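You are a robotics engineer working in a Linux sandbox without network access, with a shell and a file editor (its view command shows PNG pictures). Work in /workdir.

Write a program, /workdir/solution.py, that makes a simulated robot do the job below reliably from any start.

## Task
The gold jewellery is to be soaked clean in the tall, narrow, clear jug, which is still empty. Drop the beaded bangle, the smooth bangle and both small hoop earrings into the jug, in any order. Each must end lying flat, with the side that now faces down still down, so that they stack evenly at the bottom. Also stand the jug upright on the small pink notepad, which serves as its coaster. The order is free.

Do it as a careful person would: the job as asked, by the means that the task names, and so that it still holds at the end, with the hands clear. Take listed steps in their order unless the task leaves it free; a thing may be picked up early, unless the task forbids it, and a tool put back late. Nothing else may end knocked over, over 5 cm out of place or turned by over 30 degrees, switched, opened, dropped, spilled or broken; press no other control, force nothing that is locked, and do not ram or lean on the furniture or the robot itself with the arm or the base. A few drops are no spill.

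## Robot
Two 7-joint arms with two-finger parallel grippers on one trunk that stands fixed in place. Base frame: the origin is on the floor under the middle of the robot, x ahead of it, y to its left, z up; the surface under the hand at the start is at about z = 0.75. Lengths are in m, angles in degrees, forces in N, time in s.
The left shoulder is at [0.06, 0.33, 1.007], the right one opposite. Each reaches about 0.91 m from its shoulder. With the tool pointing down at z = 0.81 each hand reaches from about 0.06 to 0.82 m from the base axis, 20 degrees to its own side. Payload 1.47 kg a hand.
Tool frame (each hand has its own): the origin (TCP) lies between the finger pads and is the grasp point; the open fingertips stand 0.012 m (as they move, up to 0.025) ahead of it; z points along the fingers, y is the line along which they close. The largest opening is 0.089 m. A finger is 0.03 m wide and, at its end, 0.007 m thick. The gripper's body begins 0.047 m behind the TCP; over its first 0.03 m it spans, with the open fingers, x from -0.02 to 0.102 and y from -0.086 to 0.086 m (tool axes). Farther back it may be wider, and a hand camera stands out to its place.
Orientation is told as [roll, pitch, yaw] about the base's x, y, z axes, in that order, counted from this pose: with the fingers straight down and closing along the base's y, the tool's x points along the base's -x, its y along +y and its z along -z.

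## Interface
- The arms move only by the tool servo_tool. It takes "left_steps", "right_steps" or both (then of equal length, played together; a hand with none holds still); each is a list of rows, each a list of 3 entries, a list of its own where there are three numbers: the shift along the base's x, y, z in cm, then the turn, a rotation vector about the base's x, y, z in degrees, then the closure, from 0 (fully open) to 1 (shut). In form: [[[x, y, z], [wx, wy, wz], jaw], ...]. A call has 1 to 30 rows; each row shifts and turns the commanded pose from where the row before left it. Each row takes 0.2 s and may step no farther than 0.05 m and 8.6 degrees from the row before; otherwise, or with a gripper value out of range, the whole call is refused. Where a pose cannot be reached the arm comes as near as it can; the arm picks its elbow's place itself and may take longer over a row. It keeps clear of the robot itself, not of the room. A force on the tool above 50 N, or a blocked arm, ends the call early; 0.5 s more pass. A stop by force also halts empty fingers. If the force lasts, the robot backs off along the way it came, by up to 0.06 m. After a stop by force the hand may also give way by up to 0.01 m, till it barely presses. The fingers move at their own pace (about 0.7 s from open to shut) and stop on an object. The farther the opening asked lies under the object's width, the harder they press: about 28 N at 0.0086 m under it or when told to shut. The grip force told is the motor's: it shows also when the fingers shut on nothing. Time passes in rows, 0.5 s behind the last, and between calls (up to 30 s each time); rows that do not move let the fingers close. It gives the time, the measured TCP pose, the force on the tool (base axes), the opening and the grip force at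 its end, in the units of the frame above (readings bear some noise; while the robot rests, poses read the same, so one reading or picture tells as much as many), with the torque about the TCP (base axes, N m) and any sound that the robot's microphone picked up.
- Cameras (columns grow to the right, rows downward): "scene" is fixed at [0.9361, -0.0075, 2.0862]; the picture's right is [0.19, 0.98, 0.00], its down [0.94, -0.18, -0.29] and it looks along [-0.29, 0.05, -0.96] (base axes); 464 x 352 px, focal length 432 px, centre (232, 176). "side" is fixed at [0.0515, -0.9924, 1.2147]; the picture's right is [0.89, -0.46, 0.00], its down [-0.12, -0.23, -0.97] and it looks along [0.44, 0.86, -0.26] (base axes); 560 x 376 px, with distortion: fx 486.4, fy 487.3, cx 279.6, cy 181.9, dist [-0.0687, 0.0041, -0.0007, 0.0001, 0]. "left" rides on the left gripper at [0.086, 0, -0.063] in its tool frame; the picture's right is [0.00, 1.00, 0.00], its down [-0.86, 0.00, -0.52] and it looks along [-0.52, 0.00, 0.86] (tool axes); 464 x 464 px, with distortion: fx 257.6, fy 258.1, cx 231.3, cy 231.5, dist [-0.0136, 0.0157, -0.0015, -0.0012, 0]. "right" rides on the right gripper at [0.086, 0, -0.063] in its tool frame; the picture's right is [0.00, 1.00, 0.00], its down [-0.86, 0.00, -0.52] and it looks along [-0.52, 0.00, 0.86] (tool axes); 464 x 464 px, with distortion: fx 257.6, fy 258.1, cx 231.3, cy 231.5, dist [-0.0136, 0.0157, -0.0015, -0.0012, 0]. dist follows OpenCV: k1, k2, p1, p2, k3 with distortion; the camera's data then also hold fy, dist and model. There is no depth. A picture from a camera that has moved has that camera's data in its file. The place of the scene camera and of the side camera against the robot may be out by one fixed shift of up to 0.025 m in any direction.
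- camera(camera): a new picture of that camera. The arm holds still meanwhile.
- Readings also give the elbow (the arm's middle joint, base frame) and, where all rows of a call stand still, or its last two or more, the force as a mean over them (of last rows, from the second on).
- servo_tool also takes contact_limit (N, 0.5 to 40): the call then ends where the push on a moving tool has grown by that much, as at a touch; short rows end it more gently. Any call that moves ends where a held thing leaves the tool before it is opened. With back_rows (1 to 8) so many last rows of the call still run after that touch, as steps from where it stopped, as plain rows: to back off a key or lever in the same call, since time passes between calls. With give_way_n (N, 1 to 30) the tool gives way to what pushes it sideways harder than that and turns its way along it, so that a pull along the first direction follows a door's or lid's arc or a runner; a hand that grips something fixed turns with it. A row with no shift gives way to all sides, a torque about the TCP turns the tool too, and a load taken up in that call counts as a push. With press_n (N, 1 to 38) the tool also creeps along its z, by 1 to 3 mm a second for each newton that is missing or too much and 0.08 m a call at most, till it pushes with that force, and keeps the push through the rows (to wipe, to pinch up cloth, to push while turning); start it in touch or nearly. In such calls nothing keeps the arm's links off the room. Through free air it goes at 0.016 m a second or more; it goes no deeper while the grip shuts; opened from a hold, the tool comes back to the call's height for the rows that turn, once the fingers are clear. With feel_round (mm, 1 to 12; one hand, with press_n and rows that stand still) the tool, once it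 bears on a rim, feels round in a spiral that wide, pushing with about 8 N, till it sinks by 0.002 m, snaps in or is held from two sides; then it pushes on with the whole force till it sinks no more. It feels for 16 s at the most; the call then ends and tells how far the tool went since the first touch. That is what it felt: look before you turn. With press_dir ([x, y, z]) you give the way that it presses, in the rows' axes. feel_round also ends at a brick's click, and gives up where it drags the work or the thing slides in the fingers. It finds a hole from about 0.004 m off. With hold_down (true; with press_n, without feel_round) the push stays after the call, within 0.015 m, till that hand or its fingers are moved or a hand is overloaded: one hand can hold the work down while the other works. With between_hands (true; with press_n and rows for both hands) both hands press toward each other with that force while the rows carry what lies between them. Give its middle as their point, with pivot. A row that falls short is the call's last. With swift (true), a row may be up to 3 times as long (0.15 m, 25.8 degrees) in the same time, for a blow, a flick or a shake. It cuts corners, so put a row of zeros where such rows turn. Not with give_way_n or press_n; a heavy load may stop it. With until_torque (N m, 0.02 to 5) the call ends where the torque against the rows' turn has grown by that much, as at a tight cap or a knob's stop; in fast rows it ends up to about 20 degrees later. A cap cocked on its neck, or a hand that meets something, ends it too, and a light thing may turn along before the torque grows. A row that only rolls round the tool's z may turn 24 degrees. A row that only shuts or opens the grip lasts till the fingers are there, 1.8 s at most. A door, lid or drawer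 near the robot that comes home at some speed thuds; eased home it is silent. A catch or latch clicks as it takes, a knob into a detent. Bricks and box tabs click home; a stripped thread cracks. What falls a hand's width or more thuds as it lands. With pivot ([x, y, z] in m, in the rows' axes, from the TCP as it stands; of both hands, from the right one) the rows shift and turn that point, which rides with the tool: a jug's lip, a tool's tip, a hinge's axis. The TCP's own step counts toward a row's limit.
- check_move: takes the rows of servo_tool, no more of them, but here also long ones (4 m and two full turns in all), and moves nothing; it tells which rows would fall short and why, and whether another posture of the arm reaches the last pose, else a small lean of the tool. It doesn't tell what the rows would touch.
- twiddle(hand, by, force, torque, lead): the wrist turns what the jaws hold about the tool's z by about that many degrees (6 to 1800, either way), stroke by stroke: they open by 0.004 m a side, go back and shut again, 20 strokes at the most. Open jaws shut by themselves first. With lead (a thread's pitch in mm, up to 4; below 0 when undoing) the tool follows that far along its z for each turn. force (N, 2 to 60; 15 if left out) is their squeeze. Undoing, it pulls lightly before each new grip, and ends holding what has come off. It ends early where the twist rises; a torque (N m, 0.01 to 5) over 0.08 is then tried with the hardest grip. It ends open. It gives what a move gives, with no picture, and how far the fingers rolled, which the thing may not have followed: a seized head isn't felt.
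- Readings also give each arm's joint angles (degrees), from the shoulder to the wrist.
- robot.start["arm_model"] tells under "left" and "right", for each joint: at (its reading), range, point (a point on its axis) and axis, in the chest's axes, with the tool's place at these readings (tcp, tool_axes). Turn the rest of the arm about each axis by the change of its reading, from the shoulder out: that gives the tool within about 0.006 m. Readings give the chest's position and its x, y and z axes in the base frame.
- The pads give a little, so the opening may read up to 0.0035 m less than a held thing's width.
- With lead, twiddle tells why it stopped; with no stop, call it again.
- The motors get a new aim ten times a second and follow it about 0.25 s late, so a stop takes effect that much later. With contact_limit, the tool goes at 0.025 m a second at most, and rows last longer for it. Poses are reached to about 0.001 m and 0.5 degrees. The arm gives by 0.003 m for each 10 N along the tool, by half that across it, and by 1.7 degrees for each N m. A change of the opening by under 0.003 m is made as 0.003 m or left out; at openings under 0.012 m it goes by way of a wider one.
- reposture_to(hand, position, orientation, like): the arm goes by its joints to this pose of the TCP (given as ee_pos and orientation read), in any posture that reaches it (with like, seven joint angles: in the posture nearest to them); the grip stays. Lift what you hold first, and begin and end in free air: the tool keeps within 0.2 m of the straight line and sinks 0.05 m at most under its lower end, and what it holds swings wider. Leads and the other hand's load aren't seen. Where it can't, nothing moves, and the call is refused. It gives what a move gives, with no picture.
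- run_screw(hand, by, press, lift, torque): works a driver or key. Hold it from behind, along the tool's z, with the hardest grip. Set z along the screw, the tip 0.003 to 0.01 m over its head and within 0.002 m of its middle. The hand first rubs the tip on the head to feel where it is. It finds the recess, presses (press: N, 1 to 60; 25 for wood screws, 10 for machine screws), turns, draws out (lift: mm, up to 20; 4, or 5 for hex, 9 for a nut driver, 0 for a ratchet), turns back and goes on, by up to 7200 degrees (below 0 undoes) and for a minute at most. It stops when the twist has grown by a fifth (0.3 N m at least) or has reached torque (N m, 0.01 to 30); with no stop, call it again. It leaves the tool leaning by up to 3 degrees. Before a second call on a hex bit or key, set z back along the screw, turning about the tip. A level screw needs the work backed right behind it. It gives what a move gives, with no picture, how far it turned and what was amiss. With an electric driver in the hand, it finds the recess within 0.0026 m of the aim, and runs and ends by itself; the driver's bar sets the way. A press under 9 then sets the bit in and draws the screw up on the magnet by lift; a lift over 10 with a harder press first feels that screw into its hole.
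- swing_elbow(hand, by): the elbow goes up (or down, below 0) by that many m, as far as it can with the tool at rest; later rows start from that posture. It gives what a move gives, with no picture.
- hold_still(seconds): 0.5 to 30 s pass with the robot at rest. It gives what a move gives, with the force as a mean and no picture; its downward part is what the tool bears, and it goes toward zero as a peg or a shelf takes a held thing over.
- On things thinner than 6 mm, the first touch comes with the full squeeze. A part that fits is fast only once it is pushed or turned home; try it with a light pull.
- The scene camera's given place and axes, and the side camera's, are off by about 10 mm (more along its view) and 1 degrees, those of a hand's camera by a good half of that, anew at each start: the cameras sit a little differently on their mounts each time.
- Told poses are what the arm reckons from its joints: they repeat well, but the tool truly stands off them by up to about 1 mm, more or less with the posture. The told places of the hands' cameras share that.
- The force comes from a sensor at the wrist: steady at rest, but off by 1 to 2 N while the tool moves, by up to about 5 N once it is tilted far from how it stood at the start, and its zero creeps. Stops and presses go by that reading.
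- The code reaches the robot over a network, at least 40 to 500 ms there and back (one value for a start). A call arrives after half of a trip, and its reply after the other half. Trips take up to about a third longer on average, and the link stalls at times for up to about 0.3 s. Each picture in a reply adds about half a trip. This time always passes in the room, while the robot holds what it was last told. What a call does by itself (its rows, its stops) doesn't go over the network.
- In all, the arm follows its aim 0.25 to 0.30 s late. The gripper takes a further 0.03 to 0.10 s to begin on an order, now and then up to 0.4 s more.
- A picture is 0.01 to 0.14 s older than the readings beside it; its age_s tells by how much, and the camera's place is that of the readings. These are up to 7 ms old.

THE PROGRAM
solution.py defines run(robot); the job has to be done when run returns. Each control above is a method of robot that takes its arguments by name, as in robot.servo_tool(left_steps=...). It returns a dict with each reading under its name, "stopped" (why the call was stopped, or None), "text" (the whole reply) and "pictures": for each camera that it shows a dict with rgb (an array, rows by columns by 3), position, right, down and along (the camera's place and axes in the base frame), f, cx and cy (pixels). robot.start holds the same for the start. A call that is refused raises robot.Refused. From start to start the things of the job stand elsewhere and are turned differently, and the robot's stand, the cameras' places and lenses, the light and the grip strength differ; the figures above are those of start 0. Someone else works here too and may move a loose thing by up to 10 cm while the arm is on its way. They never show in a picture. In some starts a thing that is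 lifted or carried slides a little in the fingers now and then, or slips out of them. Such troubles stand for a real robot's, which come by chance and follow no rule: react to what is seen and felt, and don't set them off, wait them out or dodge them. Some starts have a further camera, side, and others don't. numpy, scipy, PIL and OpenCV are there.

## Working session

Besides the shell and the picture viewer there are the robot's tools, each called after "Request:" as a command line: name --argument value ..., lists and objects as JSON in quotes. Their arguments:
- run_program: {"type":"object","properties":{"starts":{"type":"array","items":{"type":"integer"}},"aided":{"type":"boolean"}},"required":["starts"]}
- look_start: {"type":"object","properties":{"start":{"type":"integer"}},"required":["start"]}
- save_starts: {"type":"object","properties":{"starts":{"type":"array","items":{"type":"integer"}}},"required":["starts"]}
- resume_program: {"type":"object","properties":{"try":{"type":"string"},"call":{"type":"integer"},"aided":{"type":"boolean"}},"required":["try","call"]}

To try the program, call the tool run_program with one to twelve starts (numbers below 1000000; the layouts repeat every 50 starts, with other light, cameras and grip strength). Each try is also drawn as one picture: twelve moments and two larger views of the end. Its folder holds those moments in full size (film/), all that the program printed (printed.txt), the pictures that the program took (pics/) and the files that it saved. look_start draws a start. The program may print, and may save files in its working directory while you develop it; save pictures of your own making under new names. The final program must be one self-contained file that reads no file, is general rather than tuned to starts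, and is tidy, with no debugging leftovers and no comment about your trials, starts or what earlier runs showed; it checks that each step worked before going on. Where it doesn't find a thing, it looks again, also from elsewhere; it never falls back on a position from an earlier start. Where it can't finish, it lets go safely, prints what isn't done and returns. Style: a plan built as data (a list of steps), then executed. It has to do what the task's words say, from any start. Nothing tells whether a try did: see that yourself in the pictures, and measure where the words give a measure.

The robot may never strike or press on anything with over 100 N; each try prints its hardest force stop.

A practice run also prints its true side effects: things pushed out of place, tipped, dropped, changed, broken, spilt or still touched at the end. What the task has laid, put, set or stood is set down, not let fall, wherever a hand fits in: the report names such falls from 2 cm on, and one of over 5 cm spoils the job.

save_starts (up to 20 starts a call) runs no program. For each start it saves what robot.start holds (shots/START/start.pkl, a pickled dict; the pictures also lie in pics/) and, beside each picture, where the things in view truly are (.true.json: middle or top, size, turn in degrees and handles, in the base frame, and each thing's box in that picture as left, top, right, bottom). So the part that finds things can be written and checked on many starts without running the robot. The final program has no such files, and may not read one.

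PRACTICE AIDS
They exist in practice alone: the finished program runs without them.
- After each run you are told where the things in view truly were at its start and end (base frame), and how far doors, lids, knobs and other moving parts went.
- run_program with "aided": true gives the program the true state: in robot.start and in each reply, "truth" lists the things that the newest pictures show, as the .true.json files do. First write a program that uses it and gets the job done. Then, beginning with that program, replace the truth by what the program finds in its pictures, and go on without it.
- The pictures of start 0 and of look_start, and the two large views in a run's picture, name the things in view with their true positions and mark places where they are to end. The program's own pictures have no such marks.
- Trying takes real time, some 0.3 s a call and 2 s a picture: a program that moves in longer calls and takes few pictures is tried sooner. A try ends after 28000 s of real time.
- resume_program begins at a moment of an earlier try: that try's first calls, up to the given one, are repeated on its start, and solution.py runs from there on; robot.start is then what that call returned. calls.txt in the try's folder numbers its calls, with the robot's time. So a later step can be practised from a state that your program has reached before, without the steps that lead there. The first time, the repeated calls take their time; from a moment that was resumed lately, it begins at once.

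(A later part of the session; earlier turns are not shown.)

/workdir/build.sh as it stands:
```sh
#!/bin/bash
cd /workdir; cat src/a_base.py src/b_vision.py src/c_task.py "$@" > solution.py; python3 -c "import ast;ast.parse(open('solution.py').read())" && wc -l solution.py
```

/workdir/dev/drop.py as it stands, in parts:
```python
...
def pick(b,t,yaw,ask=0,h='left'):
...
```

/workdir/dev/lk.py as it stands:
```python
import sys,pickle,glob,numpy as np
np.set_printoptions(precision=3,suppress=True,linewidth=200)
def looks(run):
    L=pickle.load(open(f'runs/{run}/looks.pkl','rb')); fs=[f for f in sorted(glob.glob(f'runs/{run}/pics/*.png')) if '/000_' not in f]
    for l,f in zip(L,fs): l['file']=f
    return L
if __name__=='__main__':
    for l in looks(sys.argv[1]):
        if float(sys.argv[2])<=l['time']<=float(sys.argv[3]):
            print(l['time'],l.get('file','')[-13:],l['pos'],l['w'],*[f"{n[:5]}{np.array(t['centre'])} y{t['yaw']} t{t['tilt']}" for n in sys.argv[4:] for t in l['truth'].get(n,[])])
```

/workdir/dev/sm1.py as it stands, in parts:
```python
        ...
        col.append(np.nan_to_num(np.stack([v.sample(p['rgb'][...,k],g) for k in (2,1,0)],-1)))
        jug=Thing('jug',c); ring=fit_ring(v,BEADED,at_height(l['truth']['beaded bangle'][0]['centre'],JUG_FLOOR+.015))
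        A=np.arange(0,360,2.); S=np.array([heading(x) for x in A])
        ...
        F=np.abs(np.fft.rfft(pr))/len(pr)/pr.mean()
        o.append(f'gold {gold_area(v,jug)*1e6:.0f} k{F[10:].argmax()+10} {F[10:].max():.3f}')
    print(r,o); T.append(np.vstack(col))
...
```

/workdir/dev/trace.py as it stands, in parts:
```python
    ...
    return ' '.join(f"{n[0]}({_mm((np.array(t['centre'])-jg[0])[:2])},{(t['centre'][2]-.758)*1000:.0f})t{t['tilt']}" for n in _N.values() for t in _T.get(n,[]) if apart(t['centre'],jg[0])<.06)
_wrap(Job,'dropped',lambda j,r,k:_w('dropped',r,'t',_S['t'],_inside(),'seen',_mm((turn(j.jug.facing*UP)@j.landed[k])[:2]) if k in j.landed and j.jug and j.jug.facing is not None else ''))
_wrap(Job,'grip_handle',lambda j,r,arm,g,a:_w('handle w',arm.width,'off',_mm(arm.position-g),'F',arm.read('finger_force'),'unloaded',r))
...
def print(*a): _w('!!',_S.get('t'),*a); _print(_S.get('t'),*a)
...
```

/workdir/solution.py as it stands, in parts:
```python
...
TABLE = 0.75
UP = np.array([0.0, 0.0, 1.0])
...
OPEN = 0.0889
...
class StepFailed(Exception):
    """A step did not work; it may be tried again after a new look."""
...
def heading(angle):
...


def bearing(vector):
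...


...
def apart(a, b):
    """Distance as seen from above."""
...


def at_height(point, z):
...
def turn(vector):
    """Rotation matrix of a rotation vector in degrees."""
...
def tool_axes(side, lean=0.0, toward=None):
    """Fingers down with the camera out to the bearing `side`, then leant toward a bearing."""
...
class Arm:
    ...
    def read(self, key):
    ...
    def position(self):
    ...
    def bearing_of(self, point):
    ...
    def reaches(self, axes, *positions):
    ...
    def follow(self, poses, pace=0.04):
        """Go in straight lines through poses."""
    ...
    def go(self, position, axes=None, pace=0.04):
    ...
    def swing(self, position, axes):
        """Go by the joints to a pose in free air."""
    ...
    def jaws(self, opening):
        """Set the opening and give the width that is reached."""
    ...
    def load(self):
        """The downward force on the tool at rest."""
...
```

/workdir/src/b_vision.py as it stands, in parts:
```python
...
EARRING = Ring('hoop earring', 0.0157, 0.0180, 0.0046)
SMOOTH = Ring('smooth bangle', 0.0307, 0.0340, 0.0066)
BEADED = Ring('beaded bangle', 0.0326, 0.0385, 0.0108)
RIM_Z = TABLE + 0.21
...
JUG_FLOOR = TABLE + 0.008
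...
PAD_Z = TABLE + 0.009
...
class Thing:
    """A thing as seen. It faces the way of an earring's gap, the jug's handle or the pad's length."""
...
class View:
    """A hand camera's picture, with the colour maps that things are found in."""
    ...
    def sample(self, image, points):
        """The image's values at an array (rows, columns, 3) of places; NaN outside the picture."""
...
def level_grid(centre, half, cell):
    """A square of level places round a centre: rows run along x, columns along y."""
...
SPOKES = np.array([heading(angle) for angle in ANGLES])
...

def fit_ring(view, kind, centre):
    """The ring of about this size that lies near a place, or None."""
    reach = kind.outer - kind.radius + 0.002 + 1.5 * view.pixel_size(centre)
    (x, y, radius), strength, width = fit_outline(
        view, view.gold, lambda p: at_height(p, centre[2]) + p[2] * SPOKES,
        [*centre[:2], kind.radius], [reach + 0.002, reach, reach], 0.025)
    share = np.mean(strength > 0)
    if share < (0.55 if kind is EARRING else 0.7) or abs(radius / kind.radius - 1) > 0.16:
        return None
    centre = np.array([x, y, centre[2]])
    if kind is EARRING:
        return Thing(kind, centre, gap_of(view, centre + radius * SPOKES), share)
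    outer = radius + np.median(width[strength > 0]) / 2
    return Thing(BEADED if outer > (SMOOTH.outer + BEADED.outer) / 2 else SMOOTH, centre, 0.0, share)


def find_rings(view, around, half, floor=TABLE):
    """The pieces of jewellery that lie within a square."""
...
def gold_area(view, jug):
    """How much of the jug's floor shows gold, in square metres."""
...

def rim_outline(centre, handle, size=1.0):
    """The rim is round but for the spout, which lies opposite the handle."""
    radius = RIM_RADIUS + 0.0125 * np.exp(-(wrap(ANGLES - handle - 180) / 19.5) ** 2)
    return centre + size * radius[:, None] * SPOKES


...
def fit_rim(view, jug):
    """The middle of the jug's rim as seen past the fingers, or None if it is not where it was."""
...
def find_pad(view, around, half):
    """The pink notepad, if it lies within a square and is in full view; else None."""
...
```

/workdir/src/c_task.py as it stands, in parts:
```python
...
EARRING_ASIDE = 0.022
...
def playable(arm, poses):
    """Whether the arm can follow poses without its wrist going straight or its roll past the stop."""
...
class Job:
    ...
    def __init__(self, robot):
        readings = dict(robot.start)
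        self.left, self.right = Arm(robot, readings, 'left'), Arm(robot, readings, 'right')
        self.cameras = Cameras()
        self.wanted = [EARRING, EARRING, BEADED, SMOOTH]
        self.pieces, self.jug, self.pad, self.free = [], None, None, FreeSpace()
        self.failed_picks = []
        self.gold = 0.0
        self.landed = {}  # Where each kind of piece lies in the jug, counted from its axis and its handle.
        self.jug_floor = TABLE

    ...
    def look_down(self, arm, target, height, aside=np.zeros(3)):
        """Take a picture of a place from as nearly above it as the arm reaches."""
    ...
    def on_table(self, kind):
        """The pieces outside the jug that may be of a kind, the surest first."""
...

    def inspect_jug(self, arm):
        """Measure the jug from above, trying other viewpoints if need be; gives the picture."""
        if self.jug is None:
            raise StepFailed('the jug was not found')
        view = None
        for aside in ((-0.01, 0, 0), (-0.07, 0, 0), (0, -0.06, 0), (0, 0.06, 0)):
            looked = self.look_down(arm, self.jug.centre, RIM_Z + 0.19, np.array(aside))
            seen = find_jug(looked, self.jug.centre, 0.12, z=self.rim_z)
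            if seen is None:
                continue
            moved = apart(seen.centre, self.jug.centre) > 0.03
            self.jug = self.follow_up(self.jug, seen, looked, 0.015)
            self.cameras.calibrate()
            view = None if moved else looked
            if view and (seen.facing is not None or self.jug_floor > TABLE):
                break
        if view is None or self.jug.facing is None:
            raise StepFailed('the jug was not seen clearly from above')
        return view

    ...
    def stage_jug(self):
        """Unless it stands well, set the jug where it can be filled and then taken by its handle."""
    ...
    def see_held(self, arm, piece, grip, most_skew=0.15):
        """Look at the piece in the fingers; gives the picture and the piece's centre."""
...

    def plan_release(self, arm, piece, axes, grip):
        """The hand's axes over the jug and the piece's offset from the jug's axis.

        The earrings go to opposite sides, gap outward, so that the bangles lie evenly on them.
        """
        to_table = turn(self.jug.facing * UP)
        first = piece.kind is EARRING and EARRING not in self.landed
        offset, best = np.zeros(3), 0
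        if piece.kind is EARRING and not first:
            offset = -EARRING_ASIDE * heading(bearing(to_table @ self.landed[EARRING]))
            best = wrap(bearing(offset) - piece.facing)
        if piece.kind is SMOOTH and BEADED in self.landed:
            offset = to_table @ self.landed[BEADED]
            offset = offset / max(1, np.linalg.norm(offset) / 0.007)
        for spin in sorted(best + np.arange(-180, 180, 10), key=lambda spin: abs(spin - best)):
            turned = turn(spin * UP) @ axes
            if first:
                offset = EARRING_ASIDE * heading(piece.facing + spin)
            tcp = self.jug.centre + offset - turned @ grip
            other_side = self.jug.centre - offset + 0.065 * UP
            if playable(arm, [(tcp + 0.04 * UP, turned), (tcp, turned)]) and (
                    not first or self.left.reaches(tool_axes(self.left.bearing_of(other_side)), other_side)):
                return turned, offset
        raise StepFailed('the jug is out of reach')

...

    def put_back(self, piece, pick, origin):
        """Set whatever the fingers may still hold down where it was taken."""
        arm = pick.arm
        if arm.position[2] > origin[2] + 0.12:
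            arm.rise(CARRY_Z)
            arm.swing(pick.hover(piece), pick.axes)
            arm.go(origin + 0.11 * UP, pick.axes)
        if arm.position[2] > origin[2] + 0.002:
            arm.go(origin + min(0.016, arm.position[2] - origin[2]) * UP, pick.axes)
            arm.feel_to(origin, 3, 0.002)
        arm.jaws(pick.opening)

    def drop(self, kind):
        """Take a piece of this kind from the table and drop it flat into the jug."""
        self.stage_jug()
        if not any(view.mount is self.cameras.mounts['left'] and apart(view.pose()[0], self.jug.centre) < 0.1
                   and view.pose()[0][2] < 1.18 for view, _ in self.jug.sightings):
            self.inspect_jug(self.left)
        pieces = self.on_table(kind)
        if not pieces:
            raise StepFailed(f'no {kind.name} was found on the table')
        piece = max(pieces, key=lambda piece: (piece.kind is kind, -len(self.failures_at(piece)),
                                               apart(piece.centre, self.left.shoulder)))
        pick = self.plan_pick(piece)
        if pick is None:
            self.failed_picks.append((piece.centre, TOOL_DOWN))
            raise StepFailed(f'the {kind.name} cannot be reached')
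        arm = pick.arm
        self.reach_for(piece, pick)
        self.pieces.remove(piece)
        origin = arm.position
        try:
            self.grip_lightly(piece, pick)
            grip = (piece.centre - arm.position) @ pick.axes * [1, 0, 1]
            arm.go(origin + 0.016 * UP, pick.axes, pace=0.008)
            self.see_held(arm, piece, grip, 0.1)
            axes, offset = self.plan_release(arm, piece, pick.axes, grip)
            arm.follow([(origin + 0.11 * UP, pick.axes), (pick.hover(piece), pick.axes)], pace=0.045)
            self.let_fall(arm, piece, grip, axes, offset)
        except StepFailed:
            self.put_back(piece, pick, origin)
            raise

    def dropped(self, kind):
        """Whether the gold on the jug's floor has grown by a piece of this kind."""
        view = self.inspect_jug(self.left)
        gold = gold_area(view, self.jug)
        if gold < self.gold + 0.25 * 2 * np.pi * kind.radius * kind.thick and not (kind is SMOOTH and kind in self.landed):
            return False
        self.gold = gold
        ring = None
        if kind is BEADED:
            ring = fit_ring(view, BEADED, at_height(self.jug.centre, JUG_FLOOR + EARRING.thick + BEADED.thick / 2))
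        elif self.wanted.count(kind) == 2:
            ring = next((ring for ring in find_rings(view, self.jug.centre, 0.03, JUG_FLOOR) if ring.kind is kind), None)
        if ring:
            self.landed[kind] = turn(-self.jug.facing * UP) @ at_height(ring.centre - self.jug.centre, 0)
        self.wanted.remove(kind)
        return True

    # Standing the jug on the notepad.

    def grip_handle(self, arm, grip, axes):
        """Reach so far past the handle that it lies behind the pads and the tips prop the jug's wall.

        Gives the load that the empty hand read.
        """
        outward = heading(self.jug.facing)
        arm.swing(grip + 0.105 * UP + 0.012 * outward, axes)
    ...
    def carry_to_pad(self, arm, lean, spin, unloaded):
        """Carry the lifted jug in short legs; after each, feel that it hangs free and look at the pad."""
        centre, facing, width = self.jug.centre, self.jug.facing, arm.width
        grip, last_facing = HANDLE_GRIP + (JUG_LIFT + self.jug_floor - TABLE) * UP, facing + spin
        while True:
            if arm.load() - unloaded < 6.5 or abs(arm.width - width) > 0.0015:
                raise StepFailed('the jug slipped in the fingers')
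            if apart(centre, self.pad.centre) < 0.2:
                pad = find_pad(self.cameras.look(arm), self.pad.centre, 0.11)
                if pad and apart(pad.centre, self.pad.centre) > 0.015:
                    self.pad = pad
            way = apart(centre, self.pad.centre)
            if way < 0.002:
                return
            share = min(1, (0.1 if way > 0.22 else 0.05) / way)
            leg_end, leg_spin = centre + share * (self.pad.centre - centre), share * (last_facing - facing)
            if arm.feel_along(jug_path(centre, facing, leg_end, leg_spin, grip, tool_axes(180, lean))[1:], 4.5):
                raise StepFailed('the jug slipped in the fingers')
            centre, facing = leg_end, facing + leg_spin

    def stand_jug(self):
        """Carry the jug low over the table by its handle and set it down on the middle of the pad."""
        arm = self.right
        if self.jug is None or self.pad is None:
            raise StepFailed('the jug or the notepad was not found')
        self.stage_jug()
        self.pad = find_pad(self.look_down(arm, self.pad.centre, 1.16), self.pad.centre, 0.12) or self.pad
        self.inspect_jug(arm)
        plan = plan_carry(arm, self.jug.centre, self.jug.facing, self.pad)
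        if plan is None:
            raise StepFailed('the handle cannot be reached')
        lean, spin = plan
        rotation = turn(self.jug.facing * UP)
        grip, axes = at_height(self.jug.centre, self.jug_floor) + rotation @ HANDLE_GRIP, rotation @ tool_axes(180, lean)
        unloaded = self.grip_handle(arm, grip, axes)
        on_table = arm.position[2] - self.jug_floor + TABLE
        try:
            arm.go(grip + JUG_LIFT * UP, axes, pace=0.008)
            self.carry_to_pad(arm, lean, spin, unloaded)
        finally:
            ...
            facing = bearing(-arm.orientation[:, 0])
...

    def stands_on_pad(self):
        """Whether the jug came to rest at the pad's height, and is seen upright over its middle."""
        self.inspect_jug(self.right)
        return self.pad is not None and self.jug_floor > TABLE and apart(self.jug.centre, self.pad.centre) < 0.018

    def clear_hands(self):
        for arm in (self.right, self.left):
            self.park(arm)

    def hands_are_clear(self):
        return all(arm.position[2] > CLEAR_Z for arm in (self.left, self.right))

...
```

View /tmp/m.png

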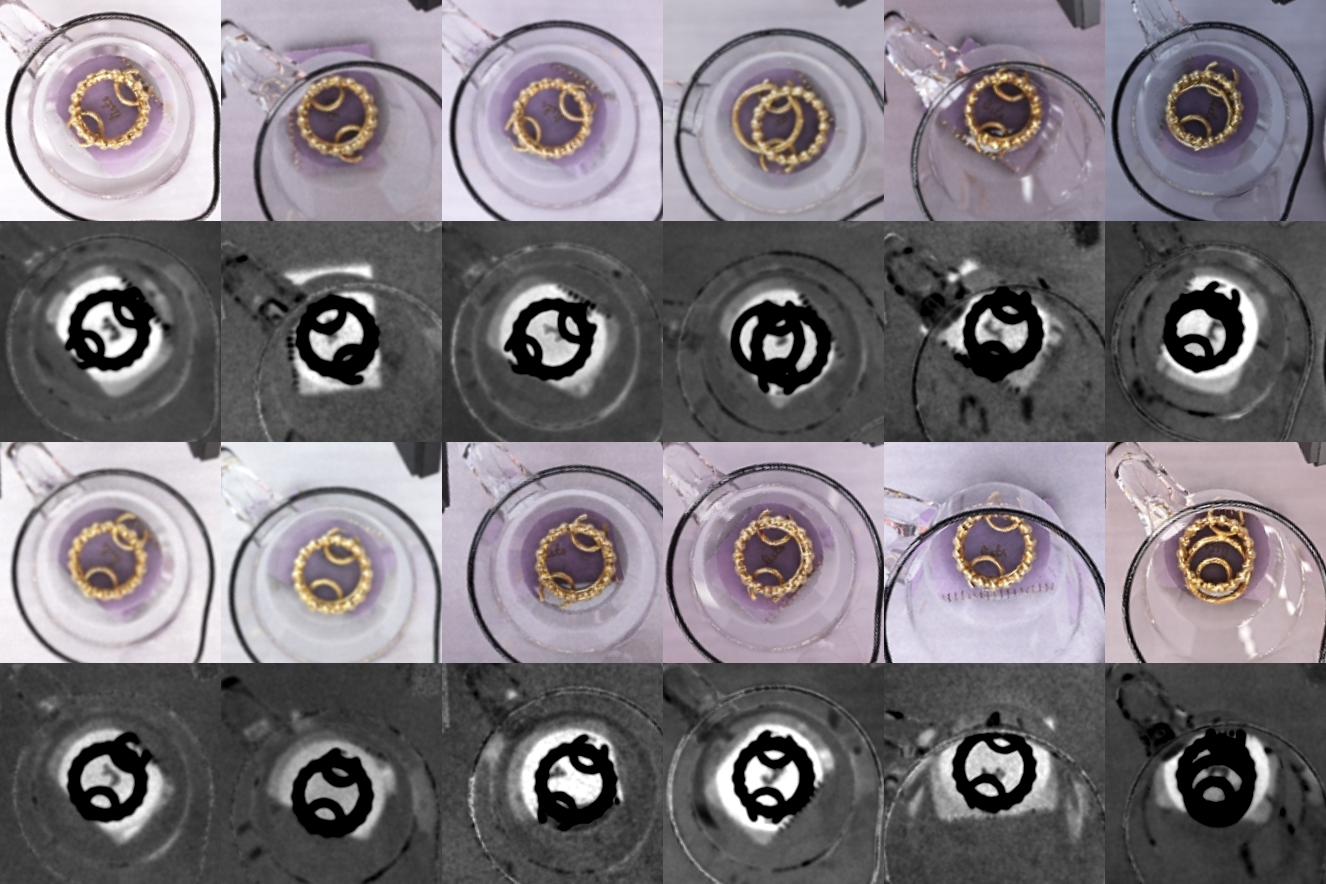

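```bash
cd /workdir && sed -i "s|ring=fit_ring(v,BEADED,at_height(l\['truth'\]\['beaded bangle'\]\[0\]\['centre'\],JUG_FLOOR+.015))|cc=at_height(l['truth']['beaded bangle'][0]['centre'],JUG_FLOOR+.015); ring=fit_ring(v,BEADED,cc) or Thing(0,cc,0,0)|; s|{F\[10:\].max():.3f}|{F[10:].max():.3f} q{ring.quality:.2f}|" dev/sm1.py && python3 dev/sm1.py $(ls runs | grep -E "^040" | grep -v start35) && cp /tmp/m.png /tmp/m2.png
```

```text
040_start2 ['gold 2420 k19 0.019 q0.00', 'gold 2992 k10 0.010 q0.78']
040_start33 ['gold 2951 k17 0.039 q0.75', 'gold 3086 k16 0.011 q0.74']
040_start37 ['gold 2722 k17 0.024 q0.74', 'gold 2792 k11 0.007 q0.74']
040_start38 ['gold 2878 k17 0.032 q0.79', 'gold 3373 k17 0.015 q0.81']
040_start52 ['gold 2438 k17 0.022 q0.00', 'gold 2919 k10 0.020 q0.78']
040_start56 ['gold 2855 k17 0.039 q0.82', 'gold 3046 k19 0.008 q0.76']
040_start59 ['gold 2713 k18 0.021 q0.79', 'gold 2917 k14 0.006 q0.71']
040_start6 ['gold 3122 k17 0.021 q0.79', 'gold 3250 k15 0.007 q0.81']
040_start83 ['gold 2875 k17 0.034 q0.82', 'gold 2920 k10 0.008 q0.78']
040_start85 ['gold 2978 k18 0.024 q0.74', 'gold 3111 k15 0.011 q0.00']
040_start9 ['gold 2927 k18 0.033 q0.76', 'gold 3023 k14 0.011 q0.78']
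```

View /tmp/m2.png

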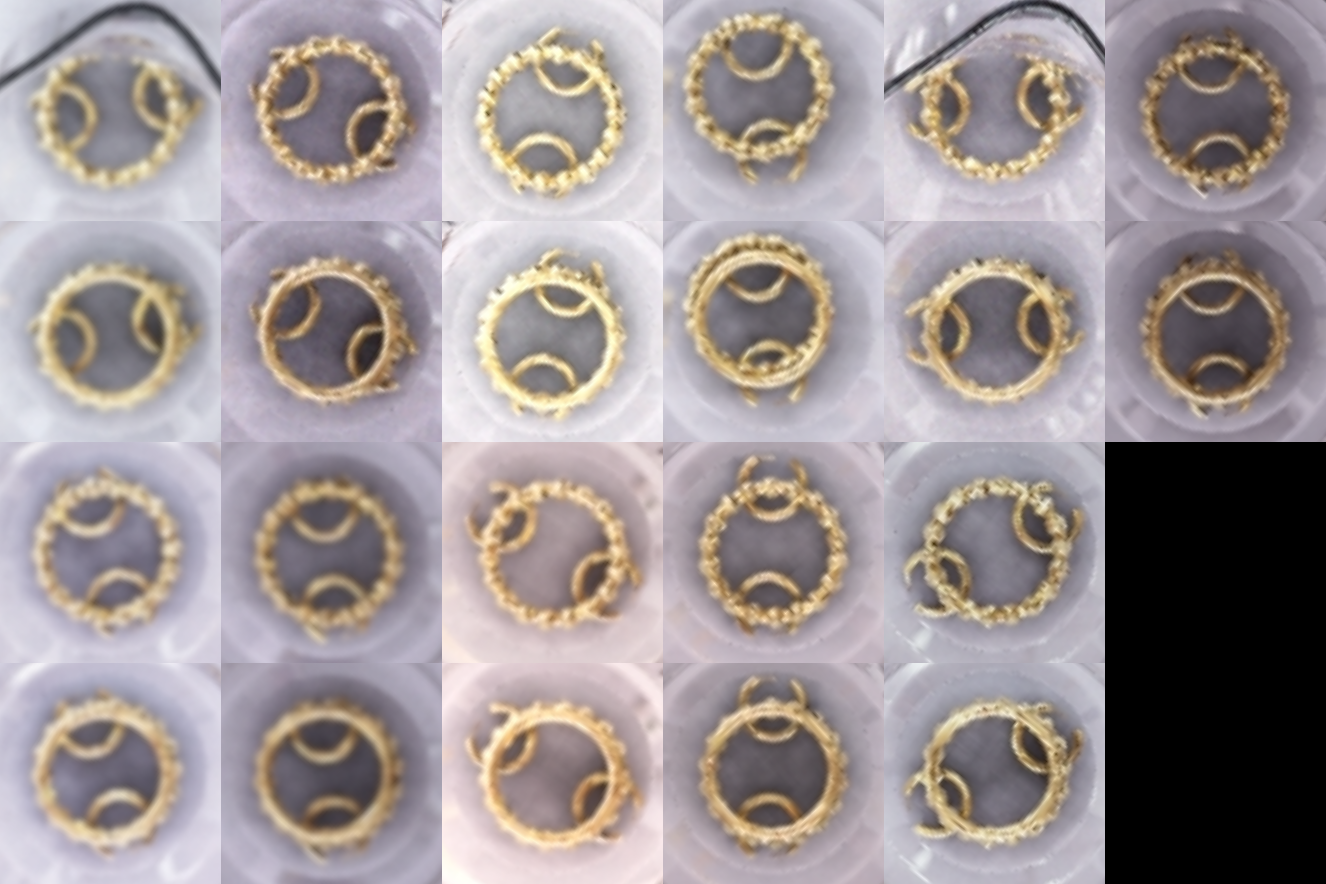

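```bash
cd /workdir && cp -r src dev/src_040 && python3 - <<'E'
def sub(s,a,b):
    assert s.count(a)==1,(s.count(a),a)
    return s.replace(a,b)
p='src/b_vision.py'; s=open(p).read()
s=sub(s,'''def fit_ring(view, kind, centre):
    """The ring of about this size that lies near a place, or None."""''','''def fit_ring(view, kind, centre, crowded=False):
    """The ring of about this size that lies near a place, or None. A crowded one may be partly hidden."""''')
s=sub(s,"(0.55 if kind is EARRING else 0.7)","(0.55 if kind is EARRING or crowded else 0.7)")
s=sub(s,'''def rim_outline(centre''','''def bead_pattern(view, centre):
    """How strongly the beads show along the line that the smooth bangle covers when it lies on them."""
    places = centre + np.linspace(0.029, 0.033, 5)[:, None, None] * SPOKES
    light = np.nan_to_num(view.sample(view.light, places)).mean(axis=0)
    return float(np.abs(np.fft.rfft(light))[16:20].max() / (light.sum() + 1e-6))


def pink_patch(view, jug):
    """The middle of the notepad's colour under and round the jug, or None if none shows."""
    cell = 0.002
    grid = level_grid(at_height(jug.centre, PAD_Z), 0.11, cell)
    lilac, gold = (np.nan_to_num(view.sample(image, grid)) for image in (view.lilac, view.gold))
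    pink = ndimage.binary_opening(lilac > np.median(lilac) + 0.04, iterations=2)
    return grid[pink | (gold > 0.1)].mean(axis=0) if pink.sum() * cell ** 2 > 0.0008 else None


def rim_outline(centre''')
open(p,'w').write(s)

p='src/c_task.py'; s=open(p).read()
s=sub(s,'''        self.gold = 0.0
''','''        self.gold, self.beads = 0.0, 0.0
        self.aimed = None  # The offset from the jug's axis at which the last piece was let go.
''')
s=sub(s,'''    def inspect_jug(self, arm):
        """Measure the jug from above, trying other viewpoints if need be; gives the picture."""''','''    def inspect_jug(self, arm, may_move=True):
        """Measure the jug from above, trying other viewpoints if need be; gives the first good picture."""''')
s=sub(s,'''            view = None if moved else looked
            if view and (seen.facing is not None or self.jug_floor > TABLE):
                break
''','''            if moved and may_move:
                return self.inspect_jug(arm, False)
            view = None if moved else view or looked
            if view and (seen.facing is not None or self.jug_floor > TABLE):
                break
''')
a=s.index('    def plan_release('); b=s.index('    def put_back(')
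s=s[:a]+'''    def releases(self, piece):
        """Turns of the hand, each with the piece's offset from the jug's axis; the best first.

        The earrings go to opposite sides, gap outward, so that the bangles lie evenly on them.
        The smooth bangle goes onto the beaded one.
        """
        spins, to_table = sorted(range(-180, 180, 10), key=abs), turn(self.jug.facing * UP)
        if piece.kind is not EARRING:
            offset = to_table @ self.landed.get(BEADED, np.zeros(3))
            return [(spin, offset / max(1, np.linalg.norm(offset) / 0.007)) for spin in spins]
        if EARRING in self.landed:
            sides = bearing(-to_table @ self.landed[EARRING]) + np.array([0, 30, -30, 60, -60, 90, -90])
            return [(side - piece.facing + spin, EARRING_ASIDE * heading(side)) for side in sides for spin in spins]
        offsets = [(spin, EARRING_ASIDE * heading(piece.facing + spin)) for spin in spins]
        upright = tool_axes(self.left.bearing_of(self.jug.centre))
        return sorted(offsets, key=lambda way: not self.left.reaches(upright, self.jug.centre - way[1] + 0.065 * UP))

    def plan_release(self, arm, piece, axes, grip):
        """The hand's axes over the jug and the piece's offset from the jug's axis."""
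        for spin, offset in self.releases(piece):
            turned = turn(spin * UP) @ axes
            tcp = self.jug.centre + offset - turned @ grip
            if playable(arm, [(tcp + 0.04 * UP, turned), (tcp, turned)]):
                return turned, offset
        raise StepFailed('the jug is out of reach')

    def sight_rim(self, view):
        rim = fit_rim(view, self.jug)
        if rim is None:
            raise StepFailed('the jug has moved')
        return rim

    def let_fall(self, arm, piece, grip, axes, offset):
        """Centre the piece over the jug, lower it level into the mouth and open the fingers."""
        height = RIM_Z + 0.002 + piece.kind.thick / 2
        arm.swing(at_height(self.jug.centre + offset, height + 0.033) - axes @ grip, axes)
        view, centre = self.see_held(arm, piece, grip)
        aim = at_height((self.sight_rim(view) + self.jug.centre) / 2 + offset, height)
        for _ in range(3):
            target = arm.position + aim - centre
            path = (at_height(target, max(target[2], arm.position[2] - 0.02)), target, target)
            arm.follow([(position, arm.orientation) for position in path], 0.015)
            view, centre = self.see_held(arm, piece, grip)
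            self.sight_rim(view)
            if np.linalg.norm(aim - centre) < 0.0016:
                break
        if np.linalg.norm(aim - centre) > 0.004:
            raise StepFailed(f'the {piece.kind.name} could not be centred')
        arm.jaws(OPEN)
        self.aimed = offset

'''+s[b:]
s=sub(s,'''        self.stage_jug()
        if not any(view.mount''','''        self.aimed = None
        self.stage_jug()
        if not any(view.mount''')
s=sub(s,'''        self.pieces.remove(piece)
        origin = arm.position
''','''        origin = arm.position
''')
s=sub(s,'''            grip = (piece.centre - arm.position) @ pick.axes * [1, 0, 1]
            arm.go(origin + 0.016 * UP, pick.axes, pace=0.008)
            self.see_held(arm, piece, grip, 0.1)
            axes, offset = self.plan_release(arm, piece, pick.axes, grip)
''','''            level = arm.orientation
            grip = (piece.centre - arm.position) @ level * [1, 0, 1]
            arm.go(origin + 0.016 * UP, pace=0.008)
            self.see_held(arm, piece, grip, 0.1)
            axes, offset = self.plan_release(arm, piece, level, grip)
''')
a=s.index('            self.put_back(piece, pick, origin)\n            raise\n'); b=s.index('    # Standing the jug')
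s=s[:a]+'''            self.put_back(piece, pick, origin)
            raise
        self.pieces.remove(piece)

    def beaded_centre(self):
        offset = turn(self.jug.facing * UP) @ self.landed.get(BEADED, np.zeros(3))
        return at_height(self.jug.centre + offset, JUG_FLOOR + EARRING.thick + BEADED.thick / 2)

    def dropped(self, kind):
        """Whether the gold on the jug's floor has grown by a piece, or the smooth bangle now covers the beads."""
        view = self.inspect_jug(self.left)
        gold = gold_area(view, self.jug)
        grown = gold > self.gold + 0.25 * 2 * np.pi * kind.radius * kind.thick
        if kind is SMOOTH and BEADED in self.landed:
            gone = self.aimed is not None or not self.on_table(kind)
            grown = gone and (grown or bead_pattern(view, self.beaded_centre()) < 0.8 * self.beads)
        if not grown:
            return False
        if kind is not SMOOTH and kind not in self.landed:
            ring = (fit_ring(view, kind, self.beaded_centre(), crowded=True) if kind is BEADED else
                    next((ring for ring in find_rings(view, self.jug.centre, 0.03, JUG_FLOOR) if ring.kind is kind), None))
            offset = at_height(ring.centre - self.jug.centre, 0) if ring else self.aimed
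            self.landed[kind] = np.zeros(3) if offset is None else turn(-self.jug.facing * UP) @ offset
        self.gold, self.beads = gold, bead_pattern(view, self.beaded_centre())
        self.wanted.remove(kind)
        return True

'''+s[b:]
s=sub(s,"if pad and apart(pad.centre, self.pad.centre) > 0.015:","if pad and apart(pad.centre, self.pad.centre) > 0.03:")
s=sub(s,'''        self.pad = find_pad(self.look_down(arm, self.pad.centre, 1.16), self.pad.centre, 0.12) or self.pad
        self.inspect_jug(arm)
''','''        view = self.look_down(arm, self.pad.centre, 1.16)
        self.inspect_jug(arm)
        self.pad = find_pad(view, self.pad.centre, 0.12) or self.pad
''')
s=sub(s,'''        """Whether the jug came to rest at the pad's height, and is seen upright over its middle."""
        self.inspect_jug(self.right)
        return self.pad is not None and self.jug_floor > TABLE and apart(self.jug.centre, self.pad.centre) < 0.018
''','''        """Whether the jug came to rest at the pad's height, and is seen upright with the pad right under it."""
        pink = pink_patch(self.inspect_jug(self.right), self.jug)
        return (self.pad is not None and self.jug_floor > TABLE and apart(self.jug.centre, self.pad.centre) < 0.018
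                and pink is not None and apart(self.jug.centre, pink) < 0.025)
''')
open(p,'w').write(s)
E
./build.sh && cat > dev/fin2.py <<'E'
import sys,glob; sys.path.insert(0,'dev'); sys.path.insert(0,'.')
from lk import *; from vis import load
from solution import *
o=[]
for r in sys.argv[1:]:
    L=looks(r); l=L[-1]
    if 'spiral notepad' not in l['truth']: continue
    t=l['truth']['spiral notepad'][0]; j=l['truth']['water jug'][0]; c=np.array([*j['centre'][:2],RIM_Z])-.024*heading(j['yaw'])
    v=View(load(l['file']),l['mount']); pk=pink_patch(v,Thing('jug',c))
    g=level_grid(at_height(c,PAD_Z),.11,.002); li=np.nan_to_num(v.sample(v.lilac,g)); ar=ndimage.binary_opening(li>np.median(li)+.04,iterations=2).sum()*4
    o.append(f"{r[1:3]}_{r[9:]} true {((np.array(t['centre'])-c)[:2]*1000).round()} seen {None if pk is None else ((pk-c)[:2]*1000).round()} a{ar}")
print('\n'.join(o))
E
python3 dev/fin2.py $(ls runs | grep -E "^0(38|39|40)" | grep -v start35)
```

```text
1341 solution.py
38_1 true [-0. -4.] seen [-3. -3.] a1896
38_11 true [ 3. -3.] seen None a744
38_18 true [-4.  0.] seen [4. 2.] a5264
38_22 true [-2.  1.] seen [ 7. -1.] a3592
38_4 true [-2. -0.] seen [5. 8.] a3116
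38_9 true [-5.  1.] seen [-4. -5.] a4412
39_10 true [ 1. -0.] seen [ 1. -1.] a5344
39_13 true [-3. -3.] seen [2. 2.] a3528
39_19 true [-3. -2.] seen [ 1. -1.] a4876
39_2 true [-6. -6.] seen [ 2. -1.] a2376
39_25 true [ 4. -2.] seen [6. 5.] a2464
39_33 true [6. 8.] seen [9. 5.] a4856
39_36 true [-5. -0.] seen [4. 1.] a4208
39_37 true [-17.  -1.] seen [-2.  2.] a4200
39_39 true [-10. -21.] seen [ -9. -15.] a4432
39_5 true [-3.  3.] seen [ 1. -3.] a5124
39_6 true [ 7. -1.] seen [11. -4.] a5296
39_8 true [ 2. -0.] seen [8. 4.] a2604
40_2 true [-11.  -4.] seen [-1. -1.] a4068
40_33 true [6. 8.] seen [9. 6.] a5192
40_37 true [-17.  -4.] seen [-2.  2.] a4340
40_38 true [-2. -5.] seen [ 2. -5.] a5052
40_52 true [-1. -3.] seen [-1. -2.] a4616
40_56 true [-4. -2.] seen [ 1. -5.] a5476
40_59 true [-9. -1.] seen [-4. -7.] a5200
40_6 true [ 6. -2.] seen [11. -6.] a5636
40_83 true [-2. -5.] seen [ 3. -2.] a4068
40_85 true [-3.  2.] seen [ 1. 16.] a3968
40_9 true [-3. -1.] seen [-9. 10.] a4548
```

```bash
cd /workdir && python3 - <<'E'
def sub(s,a,b):
    assert s.count(a)==1,(s.count(a),a)
    return s.replace(a,b)
p='src/c_task.py'; s=open(p).read()
a=s.index('    def stands_on_pad(self):'); b=s.index('    def clear_hands')
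s=s[:a]+'''    def stands_on_pad(self):
        """Whether the jug came to rest at the pad's height, and is seen upright over its middle."""
        pink = pink_patch(self.inspect_jug(self.right), self.jug)
        if self.pad is None or self.jug_floor == TABLE or apart(self.jug.centre, self.pad.centre) > 0.018:
            return False
        if pink is not None and apart(pink, self.jug.centre) > 0.03:
            self.pad.centre = pink
            return False
        return True

'''+s[b:]
open(p,'w').write(s)
p='dev/trace.py'; s=open(p).read()
s=sub(s,"if k in j.landed and j.jug and j.jug.facing is not None else '')","if k in j.landed and j.jug and j.jug.facing is not None else '',f'beads {j.beads:.3f}')")
open(p,'w').write(s)
E
./build.sh dev/trace.py
```

```text
1448 solution.py
```

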